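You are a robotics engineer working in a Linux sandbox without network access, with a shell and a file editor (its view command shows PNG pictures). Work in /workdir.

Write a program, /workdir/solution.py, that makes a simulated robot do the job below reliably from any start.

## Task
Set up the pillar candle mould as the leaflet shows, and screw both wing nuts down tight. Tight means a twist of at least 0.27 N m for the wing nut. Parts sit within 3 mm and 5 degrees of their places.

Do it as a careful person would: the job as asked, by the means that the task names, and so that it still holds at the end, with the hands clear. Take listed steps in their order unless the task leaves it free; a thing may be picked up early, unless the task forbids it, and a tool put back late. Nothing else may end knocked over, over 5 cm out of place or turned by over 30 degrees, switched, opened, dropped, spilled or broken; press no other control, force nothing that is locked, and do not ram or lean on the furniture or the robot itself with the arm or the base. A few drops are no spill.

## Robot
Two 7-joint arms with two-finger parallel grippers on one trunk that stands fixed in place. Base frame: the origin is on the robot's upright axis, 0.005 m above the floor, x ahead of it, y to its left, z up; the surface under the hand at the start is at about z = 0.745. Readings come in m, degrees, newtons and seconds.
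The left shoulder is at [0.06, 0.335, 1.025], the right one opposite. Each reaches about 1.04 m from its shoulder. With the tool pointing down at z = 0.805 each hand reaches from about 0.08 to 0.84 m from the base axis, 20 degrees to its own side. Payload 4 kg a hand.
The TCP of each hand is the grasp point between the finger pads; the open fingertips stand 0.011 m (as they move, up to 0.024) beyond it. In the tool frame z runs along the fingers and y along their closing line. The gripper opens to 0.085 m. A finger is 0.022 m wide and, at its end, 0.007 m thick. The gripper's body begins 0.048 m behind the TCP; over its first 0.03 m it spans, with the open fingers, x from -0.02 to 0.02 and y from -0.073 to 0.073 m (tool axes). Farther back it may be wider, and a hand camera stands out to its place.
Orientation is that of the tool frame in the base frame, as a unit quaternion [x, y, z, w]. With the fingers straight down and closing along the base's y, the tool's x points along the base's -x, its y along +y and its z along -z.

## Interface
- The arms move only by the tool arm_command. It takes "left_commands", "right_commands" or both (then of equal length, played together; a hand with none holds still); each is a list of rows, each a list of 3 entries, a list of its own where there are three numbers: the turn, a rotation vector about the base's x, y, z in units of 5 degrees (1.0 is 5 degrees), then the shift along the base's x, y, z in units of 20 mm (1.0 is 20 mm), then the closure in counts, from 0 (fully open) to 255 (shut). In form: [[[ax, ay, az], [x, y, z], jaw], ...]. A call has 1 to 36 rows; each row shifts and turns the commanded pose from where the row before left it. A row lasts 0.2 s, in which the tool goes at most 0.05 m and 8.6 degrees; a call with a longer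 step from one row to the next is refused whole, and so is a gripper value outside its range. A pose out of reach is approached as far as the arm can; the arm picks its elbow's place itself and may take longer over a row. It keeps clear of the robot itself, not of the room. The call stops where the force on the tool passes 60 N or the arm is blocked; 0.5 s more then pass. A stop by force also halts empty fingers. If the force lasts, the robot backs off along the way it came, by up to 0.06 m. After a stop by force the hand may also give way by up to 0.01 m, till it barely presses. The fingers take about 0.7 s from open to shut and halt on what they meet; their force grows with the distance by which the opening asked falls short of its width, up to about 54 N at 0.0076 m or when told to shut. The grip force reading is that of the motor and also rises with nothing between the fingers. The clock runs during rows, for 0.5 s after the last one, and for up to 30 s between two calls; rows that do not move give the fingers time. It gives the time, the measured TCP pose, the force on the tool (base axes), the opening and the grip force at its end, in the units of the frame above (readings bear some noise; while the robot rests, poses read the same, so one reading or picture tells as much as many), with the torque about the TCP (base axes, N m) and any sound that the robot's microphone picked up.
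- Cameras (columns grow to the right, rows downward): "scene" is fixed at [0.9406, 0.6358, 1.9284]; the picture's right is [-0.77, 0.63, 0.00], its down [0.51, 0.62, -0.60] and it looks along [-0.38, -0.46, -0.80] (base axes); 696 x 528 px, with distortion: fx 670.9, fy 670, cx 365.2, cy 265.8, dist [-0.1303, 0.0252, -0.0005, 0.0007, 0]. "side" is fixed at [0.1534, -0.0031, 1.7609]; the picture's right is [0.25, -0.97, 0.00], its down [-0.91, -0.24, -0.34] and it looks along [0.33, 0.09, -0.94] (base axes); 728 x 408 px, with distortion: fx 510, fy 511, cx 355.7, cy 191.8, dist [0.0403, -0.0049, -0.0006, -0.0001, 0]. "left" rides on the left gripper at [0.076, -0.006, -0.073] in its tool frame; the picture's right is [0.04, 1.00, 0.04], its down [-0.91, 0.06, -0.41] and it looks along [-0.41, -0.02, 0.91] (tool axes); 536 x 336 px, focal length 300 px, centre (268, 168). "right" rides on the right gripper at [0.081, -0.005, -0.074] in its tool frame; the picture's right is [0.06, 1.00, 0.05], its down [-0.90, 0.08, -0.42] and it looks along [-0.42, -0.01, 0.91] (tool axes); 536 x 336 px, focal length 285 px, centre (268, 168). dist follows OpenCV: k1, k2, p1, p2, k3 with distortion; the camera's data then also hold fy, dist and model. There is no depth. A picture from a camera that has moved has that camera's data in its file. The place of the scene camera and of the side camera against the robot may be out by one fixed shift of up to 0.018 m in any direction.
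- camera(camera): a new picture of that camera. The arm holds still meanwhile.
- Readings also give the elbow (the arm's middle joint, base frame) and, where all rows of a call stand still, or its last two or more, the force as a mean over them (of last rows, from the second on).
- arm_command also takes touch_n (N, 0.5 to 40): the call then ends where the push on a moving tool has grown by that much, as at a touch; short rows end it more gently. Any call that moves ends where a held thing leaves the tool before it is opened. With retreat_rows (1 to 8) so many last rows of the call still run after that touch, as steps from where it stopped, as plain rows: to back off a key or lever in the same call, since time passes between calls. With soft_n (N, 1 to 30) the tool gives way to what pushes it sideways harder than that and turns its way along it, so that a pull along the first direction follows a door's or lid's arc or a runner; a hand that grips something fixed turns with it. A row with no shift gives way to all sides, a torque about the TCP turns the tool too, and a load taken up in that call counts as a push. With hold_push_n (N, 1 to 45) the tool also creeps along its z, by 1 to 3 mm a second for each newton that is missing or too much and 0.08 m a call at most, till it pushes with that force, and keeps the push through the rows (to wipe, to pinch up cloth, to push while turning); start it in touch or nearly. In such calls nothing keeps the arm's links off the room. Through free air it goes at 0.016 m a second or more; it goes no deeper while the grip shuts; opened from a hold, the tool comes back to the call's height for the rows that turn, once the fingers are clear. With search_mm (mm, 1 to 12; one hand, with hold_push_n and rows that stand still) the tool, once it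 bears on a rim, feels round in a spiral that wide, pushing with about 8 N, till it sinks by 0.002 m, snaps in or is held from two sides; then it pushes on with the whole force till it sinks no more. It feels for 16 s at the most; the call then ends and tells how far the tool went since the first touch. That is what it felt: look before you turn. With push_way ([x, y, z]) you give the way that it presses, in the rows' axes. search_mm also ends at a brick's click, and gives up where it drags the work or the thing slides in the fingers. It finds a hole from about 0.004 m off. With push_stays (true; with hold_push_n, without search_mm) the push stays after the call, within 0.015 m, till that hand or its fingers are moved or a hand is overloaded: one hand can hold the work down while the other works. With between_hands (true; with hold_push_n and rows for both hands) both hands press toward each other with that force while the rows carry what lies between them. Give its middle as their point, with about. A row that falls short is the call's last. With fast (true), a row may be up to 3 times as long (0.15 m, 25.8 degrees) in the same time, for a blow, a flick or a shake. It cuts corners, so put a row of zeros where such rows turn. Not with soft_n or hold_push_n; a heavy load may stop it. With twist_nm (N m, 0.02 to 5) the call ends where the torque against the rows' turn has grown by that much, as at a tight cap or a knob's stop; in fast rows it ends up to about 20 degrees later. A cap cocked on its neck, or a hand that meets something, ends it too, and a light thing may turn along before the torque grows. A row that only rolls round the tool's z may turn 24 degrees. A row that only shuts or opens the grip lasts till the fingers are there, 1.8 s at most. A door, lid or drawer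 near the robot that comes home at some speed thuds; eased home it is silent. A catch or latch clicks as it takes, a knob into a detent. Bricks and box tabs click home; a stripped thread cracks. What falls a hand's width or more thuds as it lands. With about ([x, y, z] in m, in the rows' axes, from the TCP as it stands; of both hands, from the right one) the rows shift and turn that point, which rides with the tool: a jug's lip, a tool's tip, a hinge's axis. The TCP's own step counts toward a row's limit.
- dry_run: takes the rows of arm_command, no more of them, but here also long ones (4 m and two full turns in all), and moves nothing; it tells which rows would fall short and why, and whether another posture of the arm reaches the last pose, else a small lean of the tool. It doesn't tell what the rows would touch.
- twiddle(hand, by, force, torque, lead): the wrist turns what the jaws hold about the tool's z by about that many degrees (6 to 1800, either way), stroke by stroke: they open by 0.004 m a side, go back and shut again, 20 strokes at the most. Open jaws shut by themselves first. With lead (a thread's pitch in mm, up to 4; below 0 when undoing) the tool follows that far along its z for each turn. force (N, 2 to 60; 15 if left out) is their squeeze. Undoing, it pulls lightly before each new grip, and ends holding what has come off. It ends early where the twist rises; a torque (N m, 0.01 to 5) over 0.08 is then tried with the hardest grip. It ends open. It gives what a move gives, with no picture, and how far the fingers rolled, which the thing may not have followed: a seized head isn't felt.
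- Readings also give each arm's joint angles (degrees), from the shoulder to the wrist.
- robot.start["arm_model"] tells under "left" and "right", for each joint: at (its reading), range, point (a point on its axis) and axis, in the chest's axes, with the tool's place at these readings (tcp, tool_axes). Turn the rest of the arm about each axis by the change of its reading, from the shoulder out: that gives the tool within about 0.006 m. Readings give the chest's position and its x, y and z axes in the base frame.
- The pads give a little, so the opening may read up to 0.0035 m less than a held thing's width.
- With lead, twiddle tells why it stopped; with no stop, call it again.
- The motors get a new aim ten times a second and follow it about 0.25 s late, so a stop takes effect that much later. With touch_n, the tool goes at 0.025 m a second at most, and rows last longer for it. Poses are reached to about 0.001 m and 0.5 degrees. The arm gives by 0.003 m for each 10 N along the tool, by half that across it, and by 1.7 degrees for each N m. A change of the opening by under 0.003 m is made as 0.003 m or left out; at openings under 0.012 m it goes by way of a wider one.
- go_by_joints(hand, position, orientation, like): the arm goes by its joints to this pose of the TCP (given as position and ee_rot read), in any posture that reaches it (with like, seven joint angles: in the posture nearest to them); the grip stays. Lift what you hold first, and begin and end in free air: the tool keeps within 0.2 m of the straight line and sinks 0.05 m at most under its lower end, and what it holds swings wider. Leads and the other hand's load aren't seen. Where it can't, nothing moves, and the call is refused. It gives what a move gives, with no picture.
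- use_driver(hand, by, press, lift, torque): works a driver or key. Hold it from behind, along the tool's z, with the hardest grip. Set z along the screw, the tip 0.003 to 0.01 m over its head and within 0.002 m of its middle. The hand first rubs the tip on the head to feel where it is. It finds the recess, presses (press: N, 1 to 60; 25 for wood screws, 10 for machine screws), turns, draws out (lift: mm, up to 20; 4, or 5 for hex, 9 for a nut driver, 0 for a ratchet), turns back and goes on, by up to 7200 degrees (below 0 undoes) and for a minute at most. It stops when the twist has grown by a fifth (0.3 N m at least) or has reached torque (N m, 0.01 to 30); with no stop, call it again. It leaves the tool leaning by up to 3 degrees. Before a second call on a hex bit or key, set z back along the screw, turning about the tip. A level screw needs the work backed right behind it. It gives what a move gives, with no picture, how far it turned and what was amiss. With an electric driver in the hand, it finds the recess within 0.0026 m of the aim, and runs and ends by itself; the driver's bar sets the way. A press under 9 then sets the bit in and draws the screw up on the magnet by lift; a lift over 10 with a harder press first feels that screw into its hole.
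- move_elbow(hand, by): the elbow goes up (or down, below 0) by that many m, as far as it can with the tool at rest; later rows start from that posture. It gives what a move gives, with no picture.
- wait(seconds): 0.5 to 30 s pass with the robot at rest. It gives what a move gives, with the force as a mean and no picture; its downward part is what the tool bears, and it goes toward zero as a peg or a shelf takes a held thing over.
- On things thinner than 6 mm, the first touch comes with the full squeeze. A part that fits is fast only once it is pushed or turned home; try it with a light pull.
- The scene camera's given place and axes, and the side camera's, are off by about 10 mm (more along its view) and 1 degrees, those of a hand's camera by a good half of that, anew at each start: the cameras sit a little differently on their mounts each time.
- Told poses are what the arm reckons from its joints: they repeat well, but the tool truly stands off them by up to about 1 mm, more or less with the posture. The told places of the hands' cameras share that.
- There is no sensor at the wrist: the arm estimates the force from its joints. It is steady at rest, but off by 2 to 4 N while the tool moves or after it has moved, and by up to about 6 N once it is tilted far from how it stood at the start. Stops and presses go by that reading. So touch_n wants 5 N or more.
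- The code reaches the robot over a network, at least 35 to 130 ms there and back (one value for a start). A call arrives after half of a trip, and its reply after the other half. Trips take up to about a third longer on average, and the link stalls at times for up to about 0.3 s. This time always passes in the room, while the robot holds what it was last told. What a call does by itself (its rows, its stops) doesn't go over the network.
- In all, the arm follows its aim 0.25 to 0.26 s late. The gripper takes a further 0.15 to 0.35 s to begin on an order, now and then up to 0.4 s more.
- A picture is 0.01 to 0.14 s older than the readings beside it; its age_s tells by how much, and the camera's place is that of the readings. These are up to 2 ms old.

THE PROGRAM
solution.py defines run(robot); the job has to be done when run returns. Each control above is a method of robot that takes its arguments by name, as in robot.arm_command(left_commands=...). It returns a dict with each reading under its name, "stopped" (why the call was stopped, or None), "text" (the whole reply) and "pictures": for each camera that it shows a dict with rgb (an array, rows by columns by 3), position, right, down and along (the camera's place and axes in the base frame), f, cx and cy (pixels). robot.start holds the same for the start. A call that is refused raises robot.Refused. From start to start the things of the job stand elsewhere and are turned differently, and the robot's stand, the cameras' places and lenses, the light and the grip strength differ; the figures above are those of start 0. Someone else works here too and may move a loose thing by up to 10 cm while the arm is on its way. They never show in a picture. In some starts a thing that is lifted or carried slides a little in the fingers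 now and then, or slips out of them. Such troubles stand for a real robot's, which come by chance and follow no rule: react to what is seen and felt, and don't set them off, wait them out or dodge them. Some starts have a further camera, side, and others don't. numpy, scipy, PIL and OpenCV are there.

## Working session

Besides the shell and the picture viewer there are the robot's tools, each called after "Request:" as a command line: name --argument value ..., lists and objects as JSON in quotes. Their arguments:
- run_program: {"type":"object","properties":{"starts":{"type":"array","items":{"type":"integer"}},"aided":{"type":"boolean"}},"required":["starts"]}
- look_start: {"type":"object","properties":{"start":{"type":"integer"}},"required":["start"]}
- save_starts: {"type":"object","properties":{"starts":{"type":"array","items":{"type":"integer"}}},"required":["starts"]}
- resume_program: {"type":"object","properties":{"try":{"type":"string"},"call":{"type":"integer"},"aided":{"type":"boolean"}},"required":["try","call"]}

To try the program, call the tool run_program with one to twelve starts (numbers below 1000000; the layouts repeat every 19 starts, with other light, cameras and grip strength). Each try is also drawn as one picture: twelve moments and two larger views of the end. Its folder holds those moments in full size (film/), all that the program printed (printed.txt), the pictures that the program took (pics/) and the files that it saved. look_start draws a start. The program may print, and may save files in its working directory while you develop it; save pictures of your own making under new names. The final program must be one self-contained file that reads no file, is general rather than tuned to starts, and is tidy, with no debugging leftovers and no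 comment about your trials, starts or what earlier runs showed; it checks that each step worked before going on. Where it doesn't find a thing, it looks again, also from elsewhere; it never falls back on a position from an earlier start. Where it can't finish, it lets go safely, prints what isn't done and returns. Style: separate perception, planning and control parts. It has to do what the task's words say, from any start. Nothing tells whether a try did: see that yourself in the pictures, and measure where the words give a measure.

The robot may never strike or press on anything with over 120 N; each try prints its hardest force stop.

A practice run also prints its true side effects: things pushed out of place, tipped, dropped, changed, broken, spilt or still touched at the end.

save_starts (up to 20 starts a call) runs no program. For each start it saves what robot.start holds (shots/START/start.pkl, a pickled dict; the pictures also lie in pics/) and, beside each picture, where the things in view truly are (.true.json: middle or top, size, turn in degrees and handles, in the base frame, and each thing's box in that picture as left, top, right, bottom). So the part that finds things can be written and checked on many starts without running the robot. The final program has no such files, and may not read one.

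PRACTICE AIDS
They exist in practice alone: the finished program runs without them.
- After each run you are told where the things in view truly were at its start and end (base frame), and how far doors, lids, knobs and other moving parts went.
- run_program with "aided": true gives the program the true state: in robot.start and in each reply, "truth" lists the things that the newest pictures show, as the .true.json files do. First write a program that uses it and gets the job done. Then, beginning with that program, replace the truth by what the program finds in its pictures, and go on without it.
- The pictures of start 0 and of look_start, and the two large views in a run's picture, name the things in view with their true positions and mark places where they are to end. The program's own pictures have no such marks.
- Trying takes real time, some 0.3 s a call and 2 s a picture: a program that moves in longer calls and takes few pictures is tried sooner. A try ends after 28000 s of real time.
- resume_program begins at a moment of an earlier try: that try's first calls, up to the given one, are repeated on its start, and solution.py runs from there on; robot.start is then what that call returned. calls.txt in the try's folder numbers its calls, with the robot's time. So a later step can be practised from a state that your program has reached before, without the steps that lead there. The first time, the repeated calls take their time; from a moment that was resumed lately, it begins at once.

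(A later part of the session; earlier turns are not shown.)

Request:
run_program --starts '[199,200,201,202,203,204,205,206,207,208,209,210]'

```text
start 199: the program ran to its end; ended at 1183 s after 729 calls; force stops 0; side effects: none; picture: runs/065_start199/film.png
truly, at the start (base frame, m): mould base middle [0.577, 0.153, 0.808], turned -164.0 degrees; wick pin middle [0.412, 0.509, 0.814], turned 102.0 degrees; mould half middle [0.517, 0.48, 0.806], turned -84.0 degrees; mould half middle [0.578, 0.329, 0.806], turned -119.0 degrees; clamp band middle [0.453, -0.232, 0.77], turned 61.0 degrees; top bar middle [0.681, -0.182, 0.773], turned -76.0 degrees; wing nut middle [0.474, -0.161, 0.765], turned 169.0 degrees; wing nut middle [0.574, -0.163, 0.765], turned 99.0 degrees; mould clamp board middle [0.598, -0.202, 0.758], turned -76.0 degrees; mould half board middle [0.532, 0.434, 0.754], turned -97.0 degrees; mould leaflet middle [0.838, 0.043, 0.881], turned -85.0 degrees
truly, at the end (base frame, m): mould base middle [0.577, 0.153, 0.808], turned -164.0 degrees; wick pin middle [0.577, 0.153, 0.81], turned 58.0 degrees; mould half middle [0.59, 0.157, 0.805], turned 16.0 degrees; mould half middle [0.565, 0.15, 0.805], turned -164.0 degrees; clamp band middle [0.578, 0.153, 0.811], turned -164.0 degrees; top bar middle [0.578, 0.153, 0.856], turned -164.0 degrees; wing nut middle [0.522, 0.137, 0.871], turned 152.0 degrees; wing nut middle [0.632, 0.169, 0.871], turned 84.0 degrees
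A pin is in its seat.
A half is in its seat.
A half is in its seat.
A band is in its seat.
A bar is in its seat.
A wing nut is tight.
A wing nut is tight.
The mould is set up and both wing nuts are tight.

start 200: the program ran to its end; ended at 1080 s after 656 calls; force stops 0; side effects: none; picture: runs/065_start200/film.png
truly, at the start (base frame, m): mould base middle [0.441, -0.041, 0.815], turned -100.0 degrees; wick pin middle [0.396, 0.144, 0.82], turned -162.0 degrees; mould half middle [0.521, 0.188, 0.81], turned -33.0 degrees; mould half middle [0.567, 0.322, 0.81], turned 44.0 degrees; clamp band middle [0.396, -0.226, 0.769], turned 133.0 degrees; top bar middle [0.5, -0.344, 0.769], turned 24.0 degrees; wing nut middle [0.433, -0.467, 0.765], turned -2.0 degrees; wing nut middle [0.516, -0.239, 0.763], turned -92.0 degrees; mould clamp board middle [0.43, -0.355, 0.757], turned -99.0 degrees; mould half board middle [0.472, 0.222, 0.754], turned -105.0 degrees; mould leaflet middle [0.716, -0.101, 0.881], turned -92.0 degrees
truly, at the end (base frame, m): mould base middle [0.442, -0.041, 0.815], turned -100.0 degrees; wick pin middle [0.442, -0.042, 0.817], turned -172.0 degrees; mould half middle [0.444, -0.027, 0.812], turned 80.0 degrees; mould half middle [0.439, -0.056, 0.812], turned -100.0 degrees; clamp band middle [0.442, -0.041, 0.818], turned -100.0 degrees; top bar middle [0.442, -0.042, 0.868], turned 80.0 degrees; wing nut middle [0.453, 0.021, 0.884], turned 64.0 degrees; wing nut middle [0.43, -0.104, 0.884], turned 152.0 degrees; mould clamp board middle [0.43, -0.355, 0.757], turned -99.0 degrees
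A pin is in its seat.
A half is in its seat.
A half is in its seat.
A band is in its seat.
A bar is in its seat.
A wing nut is tight.
A wing nut is tight.
The mould is set up and both wing nuts are tight.

start 201: the program ran to its end; ended at 908 s after 598 calls; force stops 0; side effects: none; picture: runs/065_start201/film.png
truly, at the start (base frame, m): mould base middle [0.444, -0.151, 0.819], turned -122.0 degrees; wick pin middle [0.387, 0.237, 0.823], turned 26.0 degrees; mould half middle [0.598, 0.148, 0.814], turned -2.0 degrees; mould half middle [0.374, 0.133, 0.814], turned 44.0 degrees; clamp band middle [0.516, -0.329, 0.776], turned -98.0 degrees; top bar middle [0.55, -0.461, 0.776], turned -137.0 degrees; wing nut middle [0.385, -0.408, 0.772], turned 49.0 degrees; wing nut middle [0.429, -0.497, 0.771], turned 15.0 degrees; mould half board middle [0.478, 0.145, 0.76], turned -97.0 degrees; mould clamp board middle [0.473, -0.44, 0.764], turned -93.0 degrees; mould leaflet middle [0.757, -0.151, 0.888], turned -94.0 degrees
truly, at the end (base frame, m): mould base middle [0.456, -0.124, 0.819], turned -137.0 degrees; wick pin middle [0.455, -0.124, 0.82], turned -17.0 degrees; mould half middle [0.446, -0.134, 0.816], turned -137.0 degrees; mould half middle [0.466, -0.115, 0.816], turned 43.0 degrees; clamp band middle [0.456, -0.124, 0.821], turned -137.0 degrees; top bar middle [0.455, -0.125, 0.869], turned -137.0 degrees; wing nut middle [0.5, -0.083, 0.885], turned 3.0 degrees; wing nut middle [0.412, -0.166, 0.885], turned 176.0 degrees
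A pin is in its seat.
A half is in its seat.
A half is in its seat.
A band is in its seat.
A bar is in its seat.
A wing nut is tight.
A wing nut is tight.
The mould is set up and both wing nuts are tight.

start 202: the program ran to its end; ended at 962 s after 624 calls; force stops 0; side effects: none; picture: runs/065_start202/film.png
truly, at the start (base frame, m): mould base middle [0.581, -0.038, 0.82], turned 15.0 degrees; wick pin middle [0.659, 0.268, 0.825], turned 163.0 degrees; mould half middle [0.563, 0.327, 0.816], turned -63.0 degrees; mould half middle [0.531, 0.268, 0.816], turned 14.0 degrees; clamp band middle [0.558, -0.218, 0.78], turned 127.0 degrees; top bar middle [0.633, -0.332, 0.779], turned -40.0 degrees; wing nut middle [0.437, -0.415, 0.776], turned -11.0 degrees; wing nut middle [0.458, -0.221, 0.775], turned -17.0 degrees; mould clamp board middle [0.567, -0.323, 0.768], turned -98.0 degrees; mould half board middle [0.654, 0.272, 0.764], turned -98.0 degrees
truly, at the end (base frame, m): mould base middle [0.58, -0.036, 0.82], turned 14.0 degrees; wick pin middle [0.58, -0.036, 0.821], turned 117.0 degrees; mould half middle [0.568, -0.038, 0.817], turned -166.0 degrees; mould half middle [0.593, -0.032, 0.817], turned 14.0 degrees; clamp band middle [0.581, -0.035, 0.822], turned -166.0 degrees; top bar middle [0.581, -0.035, 0.868], turned 14.0 degrees; wing nut middle [0.637, -0.022, 0.883], turned -26.0 degrees; wing nut middle [0.524, -0.05, 0.883], turned -25.0 degrees
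A pin is in its seat.
A half is in its seat.
A half is in its seat.
A band is in its seat.
A bar is in its seat.
A wing nut is tight.
A wing nut is tight.
The mould is set up and both wing nuts are tight.

start 203: the program ran to its end; ended at 974 s after 614 calls; force stops 0; side effects: none; picture: runs/065_start203/film.png
truly, at the start (base frame, m): mould base middle [0.524, -0.129, 0.821], turned -99.0 degrees; wick pin middle [0.53, 0.095, 0.826], turned 24.0 degrees; mould half middle [0.482, 0.238, 0.817], turned 143.0 degrees; mould half middle [0.391, 0.107, 0.817], turned -132.0 degrees; clamp band middle [0.391, -0.379, 0.78], turned -65.0 degrees; top bar middle [0.587, -0.368, 0.782], turned -86.0 degrees; wing nut middle [0.382, -0.286, 0.775], turned 63.0 degrees; wing nut middle [0.484, -0.525, 0.765], turned 173.0 degrees; mould clamp board middle [0.507, -0.374, 0.768], turned -86.0 degrees; mould half board middle [0.514, 0.143, 0.764], turned -97.0 degrees; mould leaflet middle [0.795, -0.123, 0.891], turned -94.0 degrees
truly, at the end (base frame, m): mould base middle [0.524, -0.128, 0.821], turned -100.0 degrees; wick pin middle [0.524, -0.128, 0.823], turned 14.0 degrees; mould half middle [0.527, -0.115, 0.818], turned 80.0 degrees; mould half middle [0.522, -0.141, 0.818], turned -100.0 degrees; clamp band middle [0.525, -0.128, 0.824], turned 80.0 degrees; top bar middle [0.524, -0.128, 0.871], turned -100.0 degrees; wing nut middle [0.514, -0.187, 0.886], turned -57.0 degrees; wing nut middle [0.534, -0.07, 0.886], turned 132.0 degrees; black bag middle [0.257, 0.709, 0.957], its own corners [[0.116, 0.52, 0.957], [0.378, 0.507, 0.96], [0.398, 0.906, 0.957], [0.135, 0.919, 0.957]], 100% lying open
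A pin is in its seat.
A half is in its seat.
A half is in its seat.
A band is in its seat.
A bar is in its seat.
A wing nut is tight.
A wing nut is tight.
The mould is set up and both wing nuts are tight.

start 204: the program ran to its end; ended at 1291 s after 762 calls; force stops 0; side effects: none; picture: runs/065_start204/film.png
truly, at the start (base frame, m): mould base middle [0.525, 0.068, 0.812], turned -46.0 degrees; wick pin middle [0.576, 0.431, 0.816], turned 77.0 degrees; mould half middle [0.677, 0.355, 0.807], turned 179.0 degrees; mould half middle [0.457, 0.396, 0.807], turned 154.0 degrees; clamp band middle [0.437, -0.279, 0.766], turned 35.0 degrees; top bar middle [0.637, -0.217, 0.768], turned -77.0 degrees; wing nut middle [0.449, -0.099, 0.751], turned -11.0 degrees; wing nut middle [0.604, -0.101, 0.761], turned -163.0 degrees; mould half board middle [0.555, 0.345, 0.75], turned -84.0 degrees; mould leaflet middle [0.828, 0.089, 0.877], turned -89.0 degrees; mould clamp board middle [0.554, -0.236, 0.754], turned -77.0 degrees
truly, at the end (base frame, m): mould base middle [0.523, 0.068, 0.812], turned -46.0 degrees; wick pin middle [0.523, 0.068, 0.813], turned 30.0 degrees; mould half middle [0.513, 0.078, 0.808], turned 134.0 degrees; mould half middle [0.533, 0.058, 0.808], turned -46.0 degrees; clamp band middle [0.523, 0.068, 0.814], turned 134.0 degrees; top bar middle [0.523, 0.068, 0.864], turned -46.0 degrees; wing nut middle [0.479, 0.114, 0.881], turned -58.0 degrees; wing nut middle [0.568, 0.023, 0.881], turned -83.0 degrees
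A pin is in its seat.
A half is in its seat.
A half is in its seat.
A band is in its seat.
A bar is in its seat.
Setback: the wing nut is not on its stud.
A wing nut is tight.
A wing nut is tight.
The mould is set up and both wing nuts are tight.

start 205: the program ran to its end; ended at 987 s after 655 calls; force stops 0; side effects: none; picture: runs/065_start205/film.png
truly, at the start (base frame, m): mould base middle [0.456, -0.007, 0.824], turned 0.0 degrees; wick pin middle [0.609, 0.247, 0.828], turned 158.0 degrees; mould half middle [0.402, 0.249, 0.819], turned 19.0 degrees; mould half middle [0.507, 0.233, 0.819], turned -60.0 degrees; clamp band middle [0.446, -0.306, 0.78], turned -150.0 degrees; top bar middle [0.589, -0.329, 0.782], turned -99.0 degrees; wing nut middle [0.56, -0.209, 0.775], turned 153.0 degrees; wing nut middle [0.542, -0.432, 0.775], turned -80.0 degrees; mould clamp board middle [0.516, -0.318, 0.767], turned -99.0 degrees; mould half board middle [0.474, 0.281, 0.763], turned -85.0 degrees; mould leaflet middle [0.777, -0.054, 0.89], turned -88.0 degrees
truly, at the end (base frame, m): mould base middle [0.456, -0.008, 0.824], turned 0.0 degrees; wick pin middle [0.456, -0.008, 0.825], turned 113.0 degrees; mould half middle [0.471, -0.008, 0.82], turned 0.0 degrees; mould half middle [0.442, -0.008, 0.82], turned -180.0 degrees; clamp band middle [0.456, -0.008, 0.826], turned -180.0 degrees; top bar middle [0.456, -0.008, 0.876], turned -180.0 degrees; wing nut middle [0.393, -0.008, 0.892], turned 75.0 degrees; wing nut middle [0.519, -0.008, 0.892], turned 154.0 degrees; mould half board middle [0.474, 0.281, 0.763], turned -85.0 degrees
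A pin is in its seat.
A half is in its seat.
A half is in its seat.
A band is in its seat.
A bar is in its seat.
Setback: the nut is not where it was thought to be.
A wing nut is tight.
A wing nut is tight.
The mould is set up and both wing nuts are tight.

start 206: the program ran to its end; ended at 1308 s after 841 calls; force stops 0; side effects: none; picture: runs/065_start206/film.png
truly, at the start (base frame, m): mould base middle [0.591, -0.095, 0.808], turned 166.0 degrees; wick pin middle [0.772, 0.284, 0.813], turned 131.0 degrees; mould half middle [0.763, 0.098, 0.804], turned 169.0 degrees; mould half middle [0.654, 0.142, 0.804], turned 157.0 degrees; clamp band middle [0.518, -0.292, 0.764], turned -142.0 degrees; top bar middle [0.708, -0.322, 0.766], turned 95.0 degrees; wing nut middle [0.628, -0.395, 0.759], turned 115.0 degrees; wing nut middle [0.665, -0.396, 0.759], turned -111.0 degrees; mould clamp board middle [0.635, -0.335, 0.752], turned -90.0 degrees; mould half board middle [0.663, 0.192, 0.749], turned -97.0 degrees
truly, at the end (base frame, m): mould base middle [0.591, -0.095, 0.808], turned 166.0 degrees; wick pin middle [0.591, -0.094, 0.809], turned 101.0 degrees; mould half middle [0.605, -0.098, 0.804], turned -14.0 degrees; mould half middle [0.578, -0.091, 0.804], turned 166.0 degrees; clamp band middle [0.592, -0.095, 0.81], turned 166.0 degrees; top bar middle [0.592, -0.094, 0.859], turned -14.0 degrees; wing nut middle [0.532, -0.08, 0.875], turned -48.0 degrees; wing nut middle [0.651, -0.11, 0.875], turned 126.0 degrees
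A pin is in its seat.
A half is in its seat.
A half is in its seat.
A band is in its seat.
A half is in its seat.
A bar is in its seat.
Setback: the nut is not where it was thought to be.
A wing nut is tight.
A wing nut is tight.
The mould is set up and both wing nuts are tight.

start 207: the program ran to its end; ended at 2439 s after 956 calls; force stops 0; side effects: none; picture: runs/065_start207/film.png
truly, at the start (base frame, m): mould base middle [0.627, -0.06, 0.82], turned 40.0 degrees; wick pin middle [0.749, 0.293, 0.824], turned -15.0 degrees; mould half middle [0.679, 0.142, 0.815], turned -69.0 degrees; mould half middle [0.584, 0.319, 0.815], turned -23.0 degrees; clamp band middle [0.465, -0.402, 0.776], turned 173.0 degrees; top bar middle [0.64, -0.357, 0.778], turned -103.0 degrees; wing nut middle [0.416, -0.307, 0.765], turned 69.0 degrees; wing nut middle [0.675, -0.398, 0.772], turned -129.0 degrees; mould clamp board middle [0.565, -0.34, 0.764], turned -103.0 degrees; mould half board middle [0.618, 0.22, 0.759], turned -103.0 degrees
truly, at the end (base frame, m): mould base middle [0.627, -0.06, 0.82], turned 40.0 degrees; wick pin middle [0.626, -0.059, 0.821], turned -102.0 degrees; mould half middle [0.638, -0.05, 0.816], turned 40.0 degrees; mould half middle [0.616, -0.069, 0.816], turned -140.0 degrees; clamp band middle [0.627, -0.06, 0.822], turned -140.0 degrees; top bar middle [0.64, -0.357, 0.778], turned -103.0 degrees; wing nut middle [0.416, -0.307, 0.765], turned 69.0 degrees; wing nut middle [0.675, -0.398, 0.772], turned -129.0 degrees
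Setback: the pin is sliding out of the fingers.
A pin is in its seat.
A half is in its seat.
A half is in its seat.
Setback: the band is not where it was thought to be.
Setback: the band is not where it was thought to be.
A band is in its seat.
Setback: the bar is not where it was thought to be.
Setback: the bar is not where it was thought to be.
Setback: the bar is not where it was thought to be.
Setback: the bar is not where it was thought to be.
Setback: the bar is not where it was thought to be.
Setback: the bar is not where it was thought to be.
Setback: the bar is not where it was thought to be.
Setback: the bar is not where it was thought to be.
Giving up: too many tries have failed.
Not done: placing a bar, placing a nut, placing a nut, tightening a nut, tightening a nut.

start 208: the program ran to its end; ended at 1129 s after 733 calls; force stops 0; side effects: none; picture: runs/065_start208/film.png
truly, at the start (base frame, m): mould base middle [0.525, -0.014, 0.81], turned 53.0 degrees; wick pin middle [0.403, 0.179, 0.816], turned -38.0 degrees; mould half middle [0.438, 0.329, 0.807], turned 116.0 degrees; mould half middle [0.565, 0.189, 0.807], turned -168.0 degrees; clamp band middle [0.445, -0.448, 0.767], turned -23.0 degrees; top bar middle [0.645, -0.313, 0.774], turned -91.0 degrees; wing nut middle [0.522, -0.447, 0.756], turned -89.0 degrees; wing nut middle [0.549, -0.334, 0.766], turned -171.0 degrees; mould clamp board middle [0.559, -0.311, 0.759], turned -91.0 degrees; mould half board middle [0.5, 0.29, 0.754], turned -92.0 degrees; mould leaflet middle [0.815, -0.025, 0.881], turned -84.0 degrees
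truly, at the end (base frame, m): mould base middle [0.53, -0.006, 0.81], turned 50.0 degrees; wick pin middle [0.53, -0.006, 0.812], turned -36.0 degrees; mould half middle [0.522, -0.017, 0.807], turned -130.0 degrees; mould half middle [0.539, 0.004, 0.807], turned 50.0 degrees; clamp band middle [0.531, -0.006, 0.813], turned 50.0 degrees; top bar middle [0.531, -0.006, 0.859], turned -130.0 degrees; wing nut middle [0.568, 0.039, 0.874], turned -91.0 degrees; wing nut middle [0.493, -0.051, 0.874], turned -97.0 degrees
A pin is in its seat.
A half is in its seat.
A half is in its seat.
A band is in its seat.
A bar is in its seat.
A wing nut is tight.
Setback: the part left the fingers.
A wing nut is tight.
The mould is set up and both wing nuts are tight.

start 209: the program ran to its end; ended at 1072 s after 719 calls; force stops 0; side effects: none; picture: runs/065_start209/film.png
truly, at the start (base frame, m): mould base middle [0.547, -0.068, 0.808], turned 105.0 degrees; wick pin middle [0.474, 0.194, 0.813], turned -152.0 degrees; mould half middle [0.492, 0.377, 0.804], turned 47.0 degrees; mould half middle [0.557, 0.354, 0.804], turned -4.0 degrees; clamp band middle [0.49, -0.258, 0.767], turned 121.0 degrees; top bar middle [0.698, -0.285, 0.77], turned 48.0 degrees; wing nut middle [0.536, -0.191, 0.763], turned -172.0 degrees; wing nut middle [0.627, -0.182, 0.762], turned 124.0 degrees; mould half board middle [0.59, 0.278, 0.751], turned -94.0 degrees; mould clamp board middle [0.612, -0.299, 0.755], turned -88.0 degrees; mould leaflet middle [0.877, -0.009, 0.878], turned -87.0 degrees
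truly, at the end (base frame, m): mould base middle [0.545, -0.068, 0.808], turned 106.0 degrees; mould half middle [0.542, -0.055, 0.804], turned 106.0 degrees; mould half middle [0.549, -0.081, 0.804], turned -74.0 degrees; clamp band middle [0.545, -0.067, 0.81], turned -74.0 degrees; top bar middle [0.546, -0.068, 0.857], turned 106.0 degrees; wing nut middle [0.53, -0.011, 0.872], turned -108.0 degrees; wing nut middle [0.561, -0.125, 0.872], turned 62.0 degrees
A pin is in its seat.
Setback: the part left the fingers.
A half is in its seat.
A half is in its seat.
A band is in its seat.
A bar is in its seat.
A wing nut is tight.
A wing nut is tight.
The mould is set up and both wing nuts are tight.

start 210: the program ran to its end; ended at 949 s after 609 calls; force stops 0; side effects: none; picture: runs/065_start210/film.png
truly, at the start (base frame, m): mould base middle [0.517, -0.042, 0.814], turned -172.0 degrees; wick pin middle [0.644, 0.299, 0.818], turned 12.0 degrees; mould half middle [0.42, 0.143, 0.81], turned 108.0 degrees; mould half middle [0.646, 0.2, 0.81], turned 118.0 degrees; clamp band middle [0.376, -0.263, 0.773], turned -147.0 degrees; top bar middle [0.575, -0.351, 0.775], turned -85.0 degrees; wing nut middle [0.501, -0.445, 0.768], turned 140.0 degrees; wing nut middle [0.442, -0.384, 0.768], turned -98.0 degrees; mould clamp board middle [0.49, -0.358, 0.76], turned -85.0 degrees; mould half board middle [0.551, 0.225, 0.756], turned -107.0 degrees
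truly, at the end (base frame, m): mould base middle [0.518, -0.041, 0.814], turned -172.0 degrees; wick pin middle [0.518, -0.041, 0.816], turned -27.0 degrees; mould half middle [0.531, -0.04, 0.811], turned 8.0 degrees; mould half middle [0.504, -0.043, 0.811], turned -172.0 degrees; clamp band middle [0.518, -0.042, 0.817], turned -172.0 degrees; top bar middle [0.518, -0.042, 0.864], turned -172.0 degrees; wing nut middle [0.458, -0.05, 0.88], turned -7.0 degrees; wing nut middle [0.577, -0.033, 0.88], turned 169.0 degrees
A pin is in its seat.
A half is in its seat.
A half is in its seat.
A band is in its seat.
A bar is in its seat.
A wing nut is tight.
A wing nut is tight.
The mould is set up and both wing nuts are tight.
```

```bash
cd /workdir && cat dev/mont.py; ls runs/065_start207/pics | grep png | wc -l; ls runs/065_start207/pics | grep png | sed -n '1,110p' | tr '\n' ' '; echo; ls runs/065_start209/pics | grep png | sed -n '1,70p' | tr '\n' ' '
```

```text
import sys,cv2,numpy as np
def mont(files,out,cols=2,scale=1.0,label=True):
    ims=[]
    for f in files:
        im=cv2.imread(f) if isinstance(f,str) else f
        im=cv2.resize(im,None,fx=scale,fy=scale,interpolation=cv2.INTER_CUBIC if scale>1 else cv2.INTER_AREA)
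        if label and isinstance(f,str): cv2.putText(im,f[-38:],(4,14),0,0.45,(0,255,255),1)
        ims.append(im)
    h=max(i.shape[0] for i in ims);w=max(i.shape[1] for i in ims)
    rows=(len(ims)+cols-1)//cols
    M=np.zeros((rows*h,cols*w,3),np.uint8)
    for k,i in enumerate(ims):
        M[k//cols*h:k//cols*h+i.shape[0],k%cols*w:k%cols*w+i.shape[1]]=i
    cv2.imwrite(out,M)
if __name__=='__main__':
    mont(sys.argv[4:],sys.argv[1],int(sys.argv[2]),float(sys.argv[3]))
266
000_left.png 000_right.png 000_scene.png 000_side.png 001_left.png 002_right.png 009_left.png 013_left.png 016_left.png 021_right.png 025_right.png 028_right.png 034_right.png 038_right.png 044_right.png 050_right.png 056_left.png 060_left.png 064_left.png 068_left.png 072_left.png 075_left.png 079_left.png 084_left.png 088_left.png 091_left.png 098_left.png 1000_left.png 1005_right.png 1008_right.png 1011_right.png 1014_right.png 107_left.png 109_left.png 118_left.png 122_left.png 126_left.png 129_left.png 135_left.png 144_left.png 149_left.png 158_left.png 162_left.png 165_left.png 169_left.png 176_left.png 185_left.png 189_left.png 200_left.png 203_left.png 206_left.png 209_left.png 216_left.png 225_left.png 229_left.png 240_left.png 245_left.png 249_left.png 252_left.png 256_left.png 259_left.png 263_left.png 268_left.png 271_left.png 274_left.png 278_left.png 281_left.png 285_left.png 290_left.png 295_left.png 301_left.png 307_left.png 310_left.png 314_left.png 317_left.png 321_left.png 324_left.png 328_left.png 333_left.png 336_left.png 339_left.png 342_left.png 345_left.png 352_right.png 355_right.png 358_right.png 361_right.png 365_right.png 368_right.png 371_right.png 374_right.png 377_right.png 380_right.png 385_right.png 388_right.png 391_right.png 394_right.png 397_right.png 402_right.png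 407_left.png 411_left.png 416_right.png 419_right.png 422_right.png 425_right.png 428_right.png 431_right.png 434_right.png 437_right.png 441_right.png 
000_left.png 000_right.png 000_scene.png 000_side.png 001_left.png 002_right.png 009_left.png 013_left.png 016_left.png 021_right.png 025_right.png 028_right.png 034_right.png 037_right.png 041_right.png 045_right.png 051_left.png 055_left.png 059_left.png 065_left.png 069_left.png 072_left.png 080_left.png 090_left.png 094_left.png 105_left.png 108_left.png 114_left.png 117_left.png 124_left.png 137_left.png 140_left.png 143_left.png 147_left.png 153_left.png 163_left.png 167_left.png 177_left.png 182_left.png 188_left.png 192_left.png 199_right.png 206_right.png 211_right.png 220_right.png 224_right.png 229_right.png 232_right.png 237_right.png 245_right.png 249_right.png 253_right.png 264_right.png 269_right.png 274_right.png 278_right.png 283_right.png 292_right.png 295_right.png 299_right.png 308_right.png 311_right.png 315_right.png 320_right.png 326_right.png 335_right.png 345_right.png 351_right.png 357_right.png 366_right.png 
```

View /workdir/runs/065_start209/film.png

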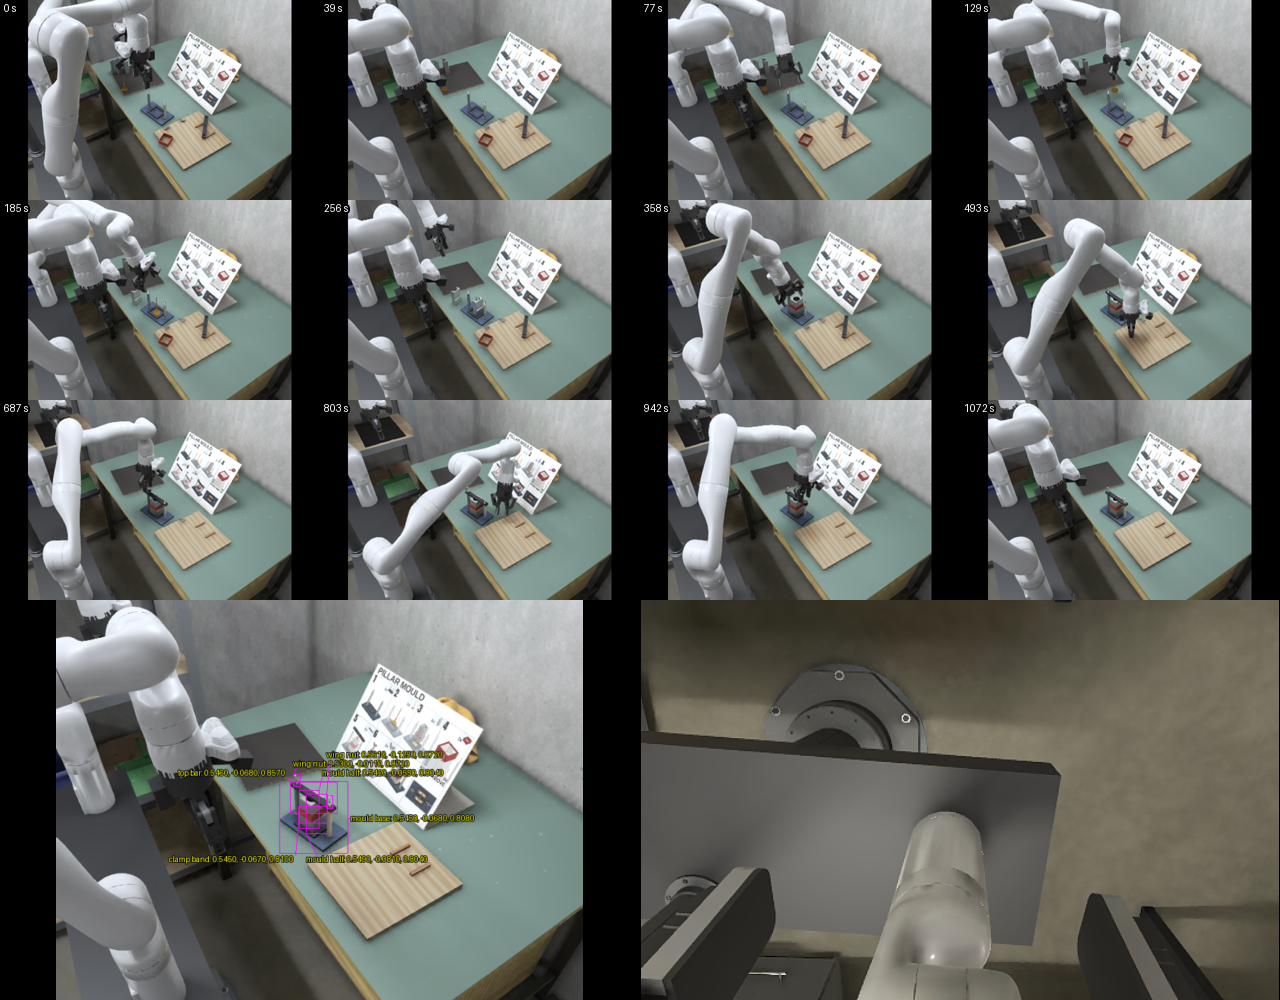

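```bash
cd /workdir; R=runs/065_start209/pics; L=$(ls $R/*_right.png | sort -V | tail -2); Q=runs/065_start207/pics; ls $Q/*.png | sort -V | sed 's/.*\///;s/.png//;s/_right/r/;s/_left/l/' | sed -n '106,190p' | tr '\n' ' '; python3 dev/mont.py view/m1.png 2 1 $R/311_right.png $(echo $L | cut -d' ' -f2) $Q/028_right.png $Q/013_left.png $Q/352_right.png $Q/416_right.png; cat dev/src/d4_scene.py
```

```text
444r 447r 450r 455l 458l 461l 464l 470r 473r 476r 479r 484r 492r 495r 499r 509r 514r 518r 523r 526r 530r 534r 537r 540r 543r 546r 550r 554r 557r 560r 563r 566r 571r 577l 580l 585r 588r 591r 594r 597r 600r 603r 606r 610r 613r 616r 619r 622r 625r 628r 631r 636r 639r 642r 645r 648r 653r 658l 661l 667r 670r 673r 676r 679r 682r 685r 688r 691r 694r 698r 701r 706l 709l 712l 715l 720r 723r 726r 729r 734r 737r 740r 743r 746r 749r TABLE_HEIGHT, TALLEST = 0.745, 0.145
GROUNDS = ("table", "board")
CERTAIN, SURE, GLIMPSED = 0.7, 0.6, 0.35
FROM_AFAR = (14, 7, 4, 3, 2, 2)


def best_of(rated):
    return max(rated, key=lambda pair: pair[0])


def refit(views, body, others, reaches=FROM_AFAR):
    fit([(view, body) for view in views], [body.belief], others, reaches)
    return body


class Scene:
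    """What is known of the table and the things on it. Mounted parts, by kind and seat, ride with the base."""

    def __init__(self, survey, base):
        self.survey, self.base = survey, base
        self.scale, self.loose, self.sticks, self.doubted = 1.0, [], [], []
        self.mounted, self.on_base = {}, {}
        self.measure([])

    def measure(self, close_ups):
        """Calibrates the cameras on the base and then finds the furniture."""
        self.scale *= calibrate(self.survey + close_ups, self.base)
        if close_ups:
            self.scale *= calibrate(self.survey + close_ups, self.base, pads=True)
        if any(agreement([view], self.base) < GLIMPSED for view in close_ups):
            raise Trouble("the mould's base has not stayed in its place")
        self.kit, self.table = make_kit(self.scale), Table(self.survey, self.base.pose[2, 3])
        self.leaflet = find_leaflet(self.survey, self.base)[0]

    def mould(self):
        return [self.base, *self.mounted.values()]

    def things(self, but=None):
        things = [*self.mould(), self.leaflet, *self.sticks, *self.loose]
        return [body for body in things if body is not but]

    def obstacles(self, but=None, headroom=0.0):
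        """All that a hand must keep clear of. The table's left end, with a shelf beyond it, counts as a wall."""
        return [barrier("table", (-1, 2), (-2, 2), (0, self.table.height + headroom)), *self.table.boards,
                barrier("wall", (-1, 2), (self.table.left_end + 0.03, 2), (0, 3)), *self.things(but)]

    def free_seats(self, kind):
        return [seat for seat in range(len(kind.seats)) if (kind.name, seat) not in self.mounted]

    def next_kind(self):
        return next(kind for kind in self.kit.values() if self.free_seats(kind))

    def loose_of(self, kind):
        return [part for part in self.loose if part.kind == kind.name]

    def missing(self, kind):
        return len(self.free_seats(kind)) > len(self.loose_of(kind))

    def doubt(self, part):
        """Forgets a loose part; what shows in its place counts for less from now on."""
        self.loose.remove(part)
        self.doubted.append(part.middle)

    def _rated(self, kind, pose, views, others, reaches=(7, 5, 3, 2, 2)):
        body = refit(views, kind.body(pose, 15, 15), others, reaches)
        return merit(views, body, self.table, others), body

    def _candidates(self, kind, views, others, region):
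        """Lists of rated bodies: lying in the usual ways, fallen onto a free seat or the base, leaning on the mould."""
        for lie in kind.lies:
            yield search(kind, lie, views, self.table, others, region)
        for seat in (self.base.pose @ kind.seats[seat] for seat in self.free_seats(kind)):
            if Plan.at(region, seat[:3, 3]):
                yield [self._rated(kind, seat @ shift(share * kind.entry) @ turn(Z, yaw), views, others)
                       for share in (0, 0.4, 0.8) for yaw in range(0, 180 if kind.screwed else 1, 20)]
        by_the_base = region & ndimage.binary_dilation(Plan.footprint([self.base]), iterations=10)
        ledges = [self.table.height + height * MM for height in (3, 12, 20)]
        for lie in kind.lies if by_the_base.any() else ():
            yield search(kind, lie, views, self.table, others, by_the_base, ledges)
        by_the_mould = region & Plan.around(self.base.middle, 0.09 + kind.shape.radius / 2)
        for lie in kind.leanings() if by_the_mould.any() else ():
            yield search(kind, lie, views, self.table, others, by_the_mould)

    def _best(self, kind, views, others, region, enough, doubted=()):
        found = []
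        for candidates in self._candidates(kind, views, others, region):
            found += [(value - sum(0.1 for place in doubted if np.linalg.norm(place - body.middle) < 0.03), body)
                      for value, body in candidates]
            found.sort(key=lambda result: -result[0])
            if found and found[0][0] > enough:
                break
        return found

    def take_stock(self, views, region, least):
        """Adds the missing parts that the views show over this region of the plan with at least this merit."""
        region = region & self.table.top & ~Plan.footprint([self.leaflet])
        for kind in map(self.kit.get, ("band", "bar", "half", "pin", "nut")):
            if kind.screwed and self.table.wood and not self.sticks:
                self.sticks = [find_sticks(self.survey, self.table.wood, self.things())[0]]
            while self.missing(kind):
                found = self._best(kind, views, self.things(), region, SURE, self.doubted)
                if not found or found[0][0] < least:
                    break
                self.loose.append(kind.body(kind.levelled(found[0][1].pose)))

    def relocate(self, part, views):
        """The loose part as close views show it at or near its place, with its merit."""
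        kind, others, radius = self.kit[part.kind], self.things(part), max(part.shape.radius, 0.04)
        near, wide = (Plan.around(apply(part.pose, part.shape.heart), reach) for reach in (0.7 * radius, 0.12))
        for board in self.table.boards + self.sticks:
            board.belief.renew(board.pose, (2, 2, 0.1), (0.02, 0.02, 0.4))
            refit(views, board, self.things())
        found = [self._rated(kind, part.pose, views, others, FROM_AFAR)]
        if found[0][0] < CERTAIN:
            found += [(value, body) for value, body in self._best(kind, views, others, near, CERTAIN)
                      if np.linalg.norm(body.middle - part.middle) < radius]
            found += [self._rated(kind, pose, views, others) for pose in kind.rockings(best_of(found)[1].pose)]
        if best_of(found)[0] < CERTAIN:
            least = max(SURE, best_of(found)[0] + 0.1)
            found += [result for result in self._best(kind, views, others, wide & ~near, least) if result[0] > least]
        best, body = best_of(found)
        return best, kind.body(kind.levelled(body.pose))

    def confirm(self, part, view, earlier):
        """Corrects the part's pose by a view from just over it; tells whether it is still in its place."""
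        kind, others = self.kit[part.kind], self.things(part)
        body = refit([view], kind.body(part.pose, (3, 3, 0.5), 1), others)
        if (np.linalg.norm(body.middle - part.middle) > 4 * MM
                or agreement([view], body, others) < 0.5 * agreement(earlier, part, others)):
            return False
        fit([(each, body) for each in (view, *earlier)], [body.belief, *(each.stance for each in earlier)], others,
            reaches=(4, 3, 2, 2))
        twist = twist_of(inverse(part.pose) @ body.pose)
        part.belief.pose = part.pose @ nudge(twist * [1, 1, 1, 0, 0, 1]) if tilt_of(part.pose) < 0.1 else body.pose
        return True

    def follow_mould(self, views, held=()):
        """Follows the mould, which is loose on the table; tells whether the views show it."""
        belief, others = self.base.belief, [*self.things(), *held]
        last = shift(Z * (self.table.height - belief.pose[2, 3])) @ belief.pose

        def rated(pose):
            belief.renew(pose, (8, 8, 0.4), (0.03, 0.03, 5))
            fit(list(itertools.product(views, self.mould())), [belief], others, reaches=(8, 6, 4, 3, 2, 2))
            return agreement(views, self.base, others), belief.pose

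        best = rated(last)
        if best[0] < SURE:
            best = best_of([best] + [rated(shift(way) @ last) for way in ring(4 * MM, 0, 6)])
        if best[0] < GLIMPSED:
            turned = [last @ turn(Z, yaw) for yaw in range(-60, 61, 3)]
            best = best_of(rated(pose) for _, pose in scan(views, self.base, turned, 0.12, 3 * MM, held)[:3])
        belief.pose = best[1] if best[0] >= GLIMPSED else last
        return best[0] >= GLIMPSED

    def follow_load(self, view, load):
        """The held part as the view shows it, for it may have slid or swung between the pads; None if it doesn't."""
        def rated(pose, place, angle):
            body = refit([view], load.at(pose, place, angle, held=True), self.things())
            return agreement([view], body, self.things()), body

        kept = rated(load.pose, (0.4, 0.3, 1.5), (0.5, 1, 1))
        moved = best_of(rated(shift(Z * slide * MM) @ turn(Y, swung) @ load.pose, (10, 0.3, 10), (0.5, 10, 1))
                        for slide in (0, -8, 8, 18) for swung in (0, -12, 12))
        best, body = moved if moved[0] > max(kept[0] + 0.06, 0.5) else kept
        return body if best > 0.3 else None

    def follow_nut(self, view, seat, expected):
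        """The pose of the nut on a stud: as the view shows it or, if it doesn't do so clearly, as expected."""
        kind, others = self.kit["nut"], self.things(self.mounted["nut", seat])
        stud = self.base.pose @ kind.seats[seat]
        height = np.clip(expected[2, 3], self.bar_top(), stud[2, 3] + 3 * MM)
        expected = pose_of((swing(expected[:3, 2], Z) @ expected)[:3, :3], [*expected[:2, 3], height])
        on_stud = [pose_of(expected[:3, :3], [*stud[:2, 3], height + lift * MM]) for lift in (0, 3, -3)]
        best = 0.45, expected
        for yaw, pose in itertools.product(sorted(range(-90, 90, 15), key=abs), [*on_stud, expected]):
            nut = kind.body(pose @ turn(Z, yaw), (0.4, 0.4, 1), (0.1, 0.1, 10))
            refit([view], nut, others, (7, 4, 3, 2, 2))
            best = best_of([best, (agreement([view], nut, others), nut.pose)])
            if best[0] > SURE:
                break
        return best[1]

    def bar_top(self):
        return self.base.pose[2, 3] + BAR_TOP * self.scale * MM

    def mount(self, kind, seat, pose):
        """Notes that a part stands upright in a seat, at this pose."""
        local = inverse(self.base.pose) @ pose
        local = self.on_base[kind.name, seat] = about(apply(local, kind.shape.middle), swing(local[:3, 2], Z)) @ local
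        self.mounted[kind.name, seat] = Body(kind.name, kind.shape.moved(local), self.base.belief)

    def check_seat(self, part, views):
        """Counts the part as mounted if the views show it properly in a free seat, and tells whether they do."""
        kind, others = self.kit[part.kind], self.things(part)
        body = max((refit(views, kind.body(part.pose, 4, 3), others, FROM_AFAR[skip:]) for skip in range(3)),
                   key=lambda fitted: agreement(views, fitted, others))
        for seat, same in itertools.product(self.free_seats(kind), kind.symmetries):
            pose = kind.levelled(body.pose) @ same
            if kind.sits(inverse(self.base.pose @ kind.seats[seat]) @ pose) and agreement(views, body, others) > 0.48:
                self.loose.remove(part)
                self.mount(kind, seat, pose)
                self.review(views)
                return True
        return False

    def review(self, views):
        """Until a nut holds them, counts mounted parts as loose again if they should show in their seats but don't."""
        if not any(self.kit[name].screwed for name, _ in self.mounted):
            for part in list(self.mounted.values()):
                shown = unhidden(views, part, self.things())
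                if shown > 0.12 and agreement(views, part, self.things()) < min(0.45, 0.8 * shown):
                    self.loosen(part)

    def loosen(self, part):
        """The part as a loose one, which it counts as from now on."""
        for key in [key for key, body in self.mounted.items() if body is part]:
            del self.mounted[key]
            part = self.kit[part.kind].body(self.base.pose @ self.on_base[key])
            self.loose.insert(0, part)
        return part

    def premature(self):
        """The parts that are on the mould before their turn, in the order of the leaflet."""
        names = list(self.kit)
        return [part for name in names[names.index(self.next_kind().name) + 1:] for part in self.things()
                if part.kind == name and np.linalg.norm((part.middle - self.base.middle)[:2]) < 0.04]
```

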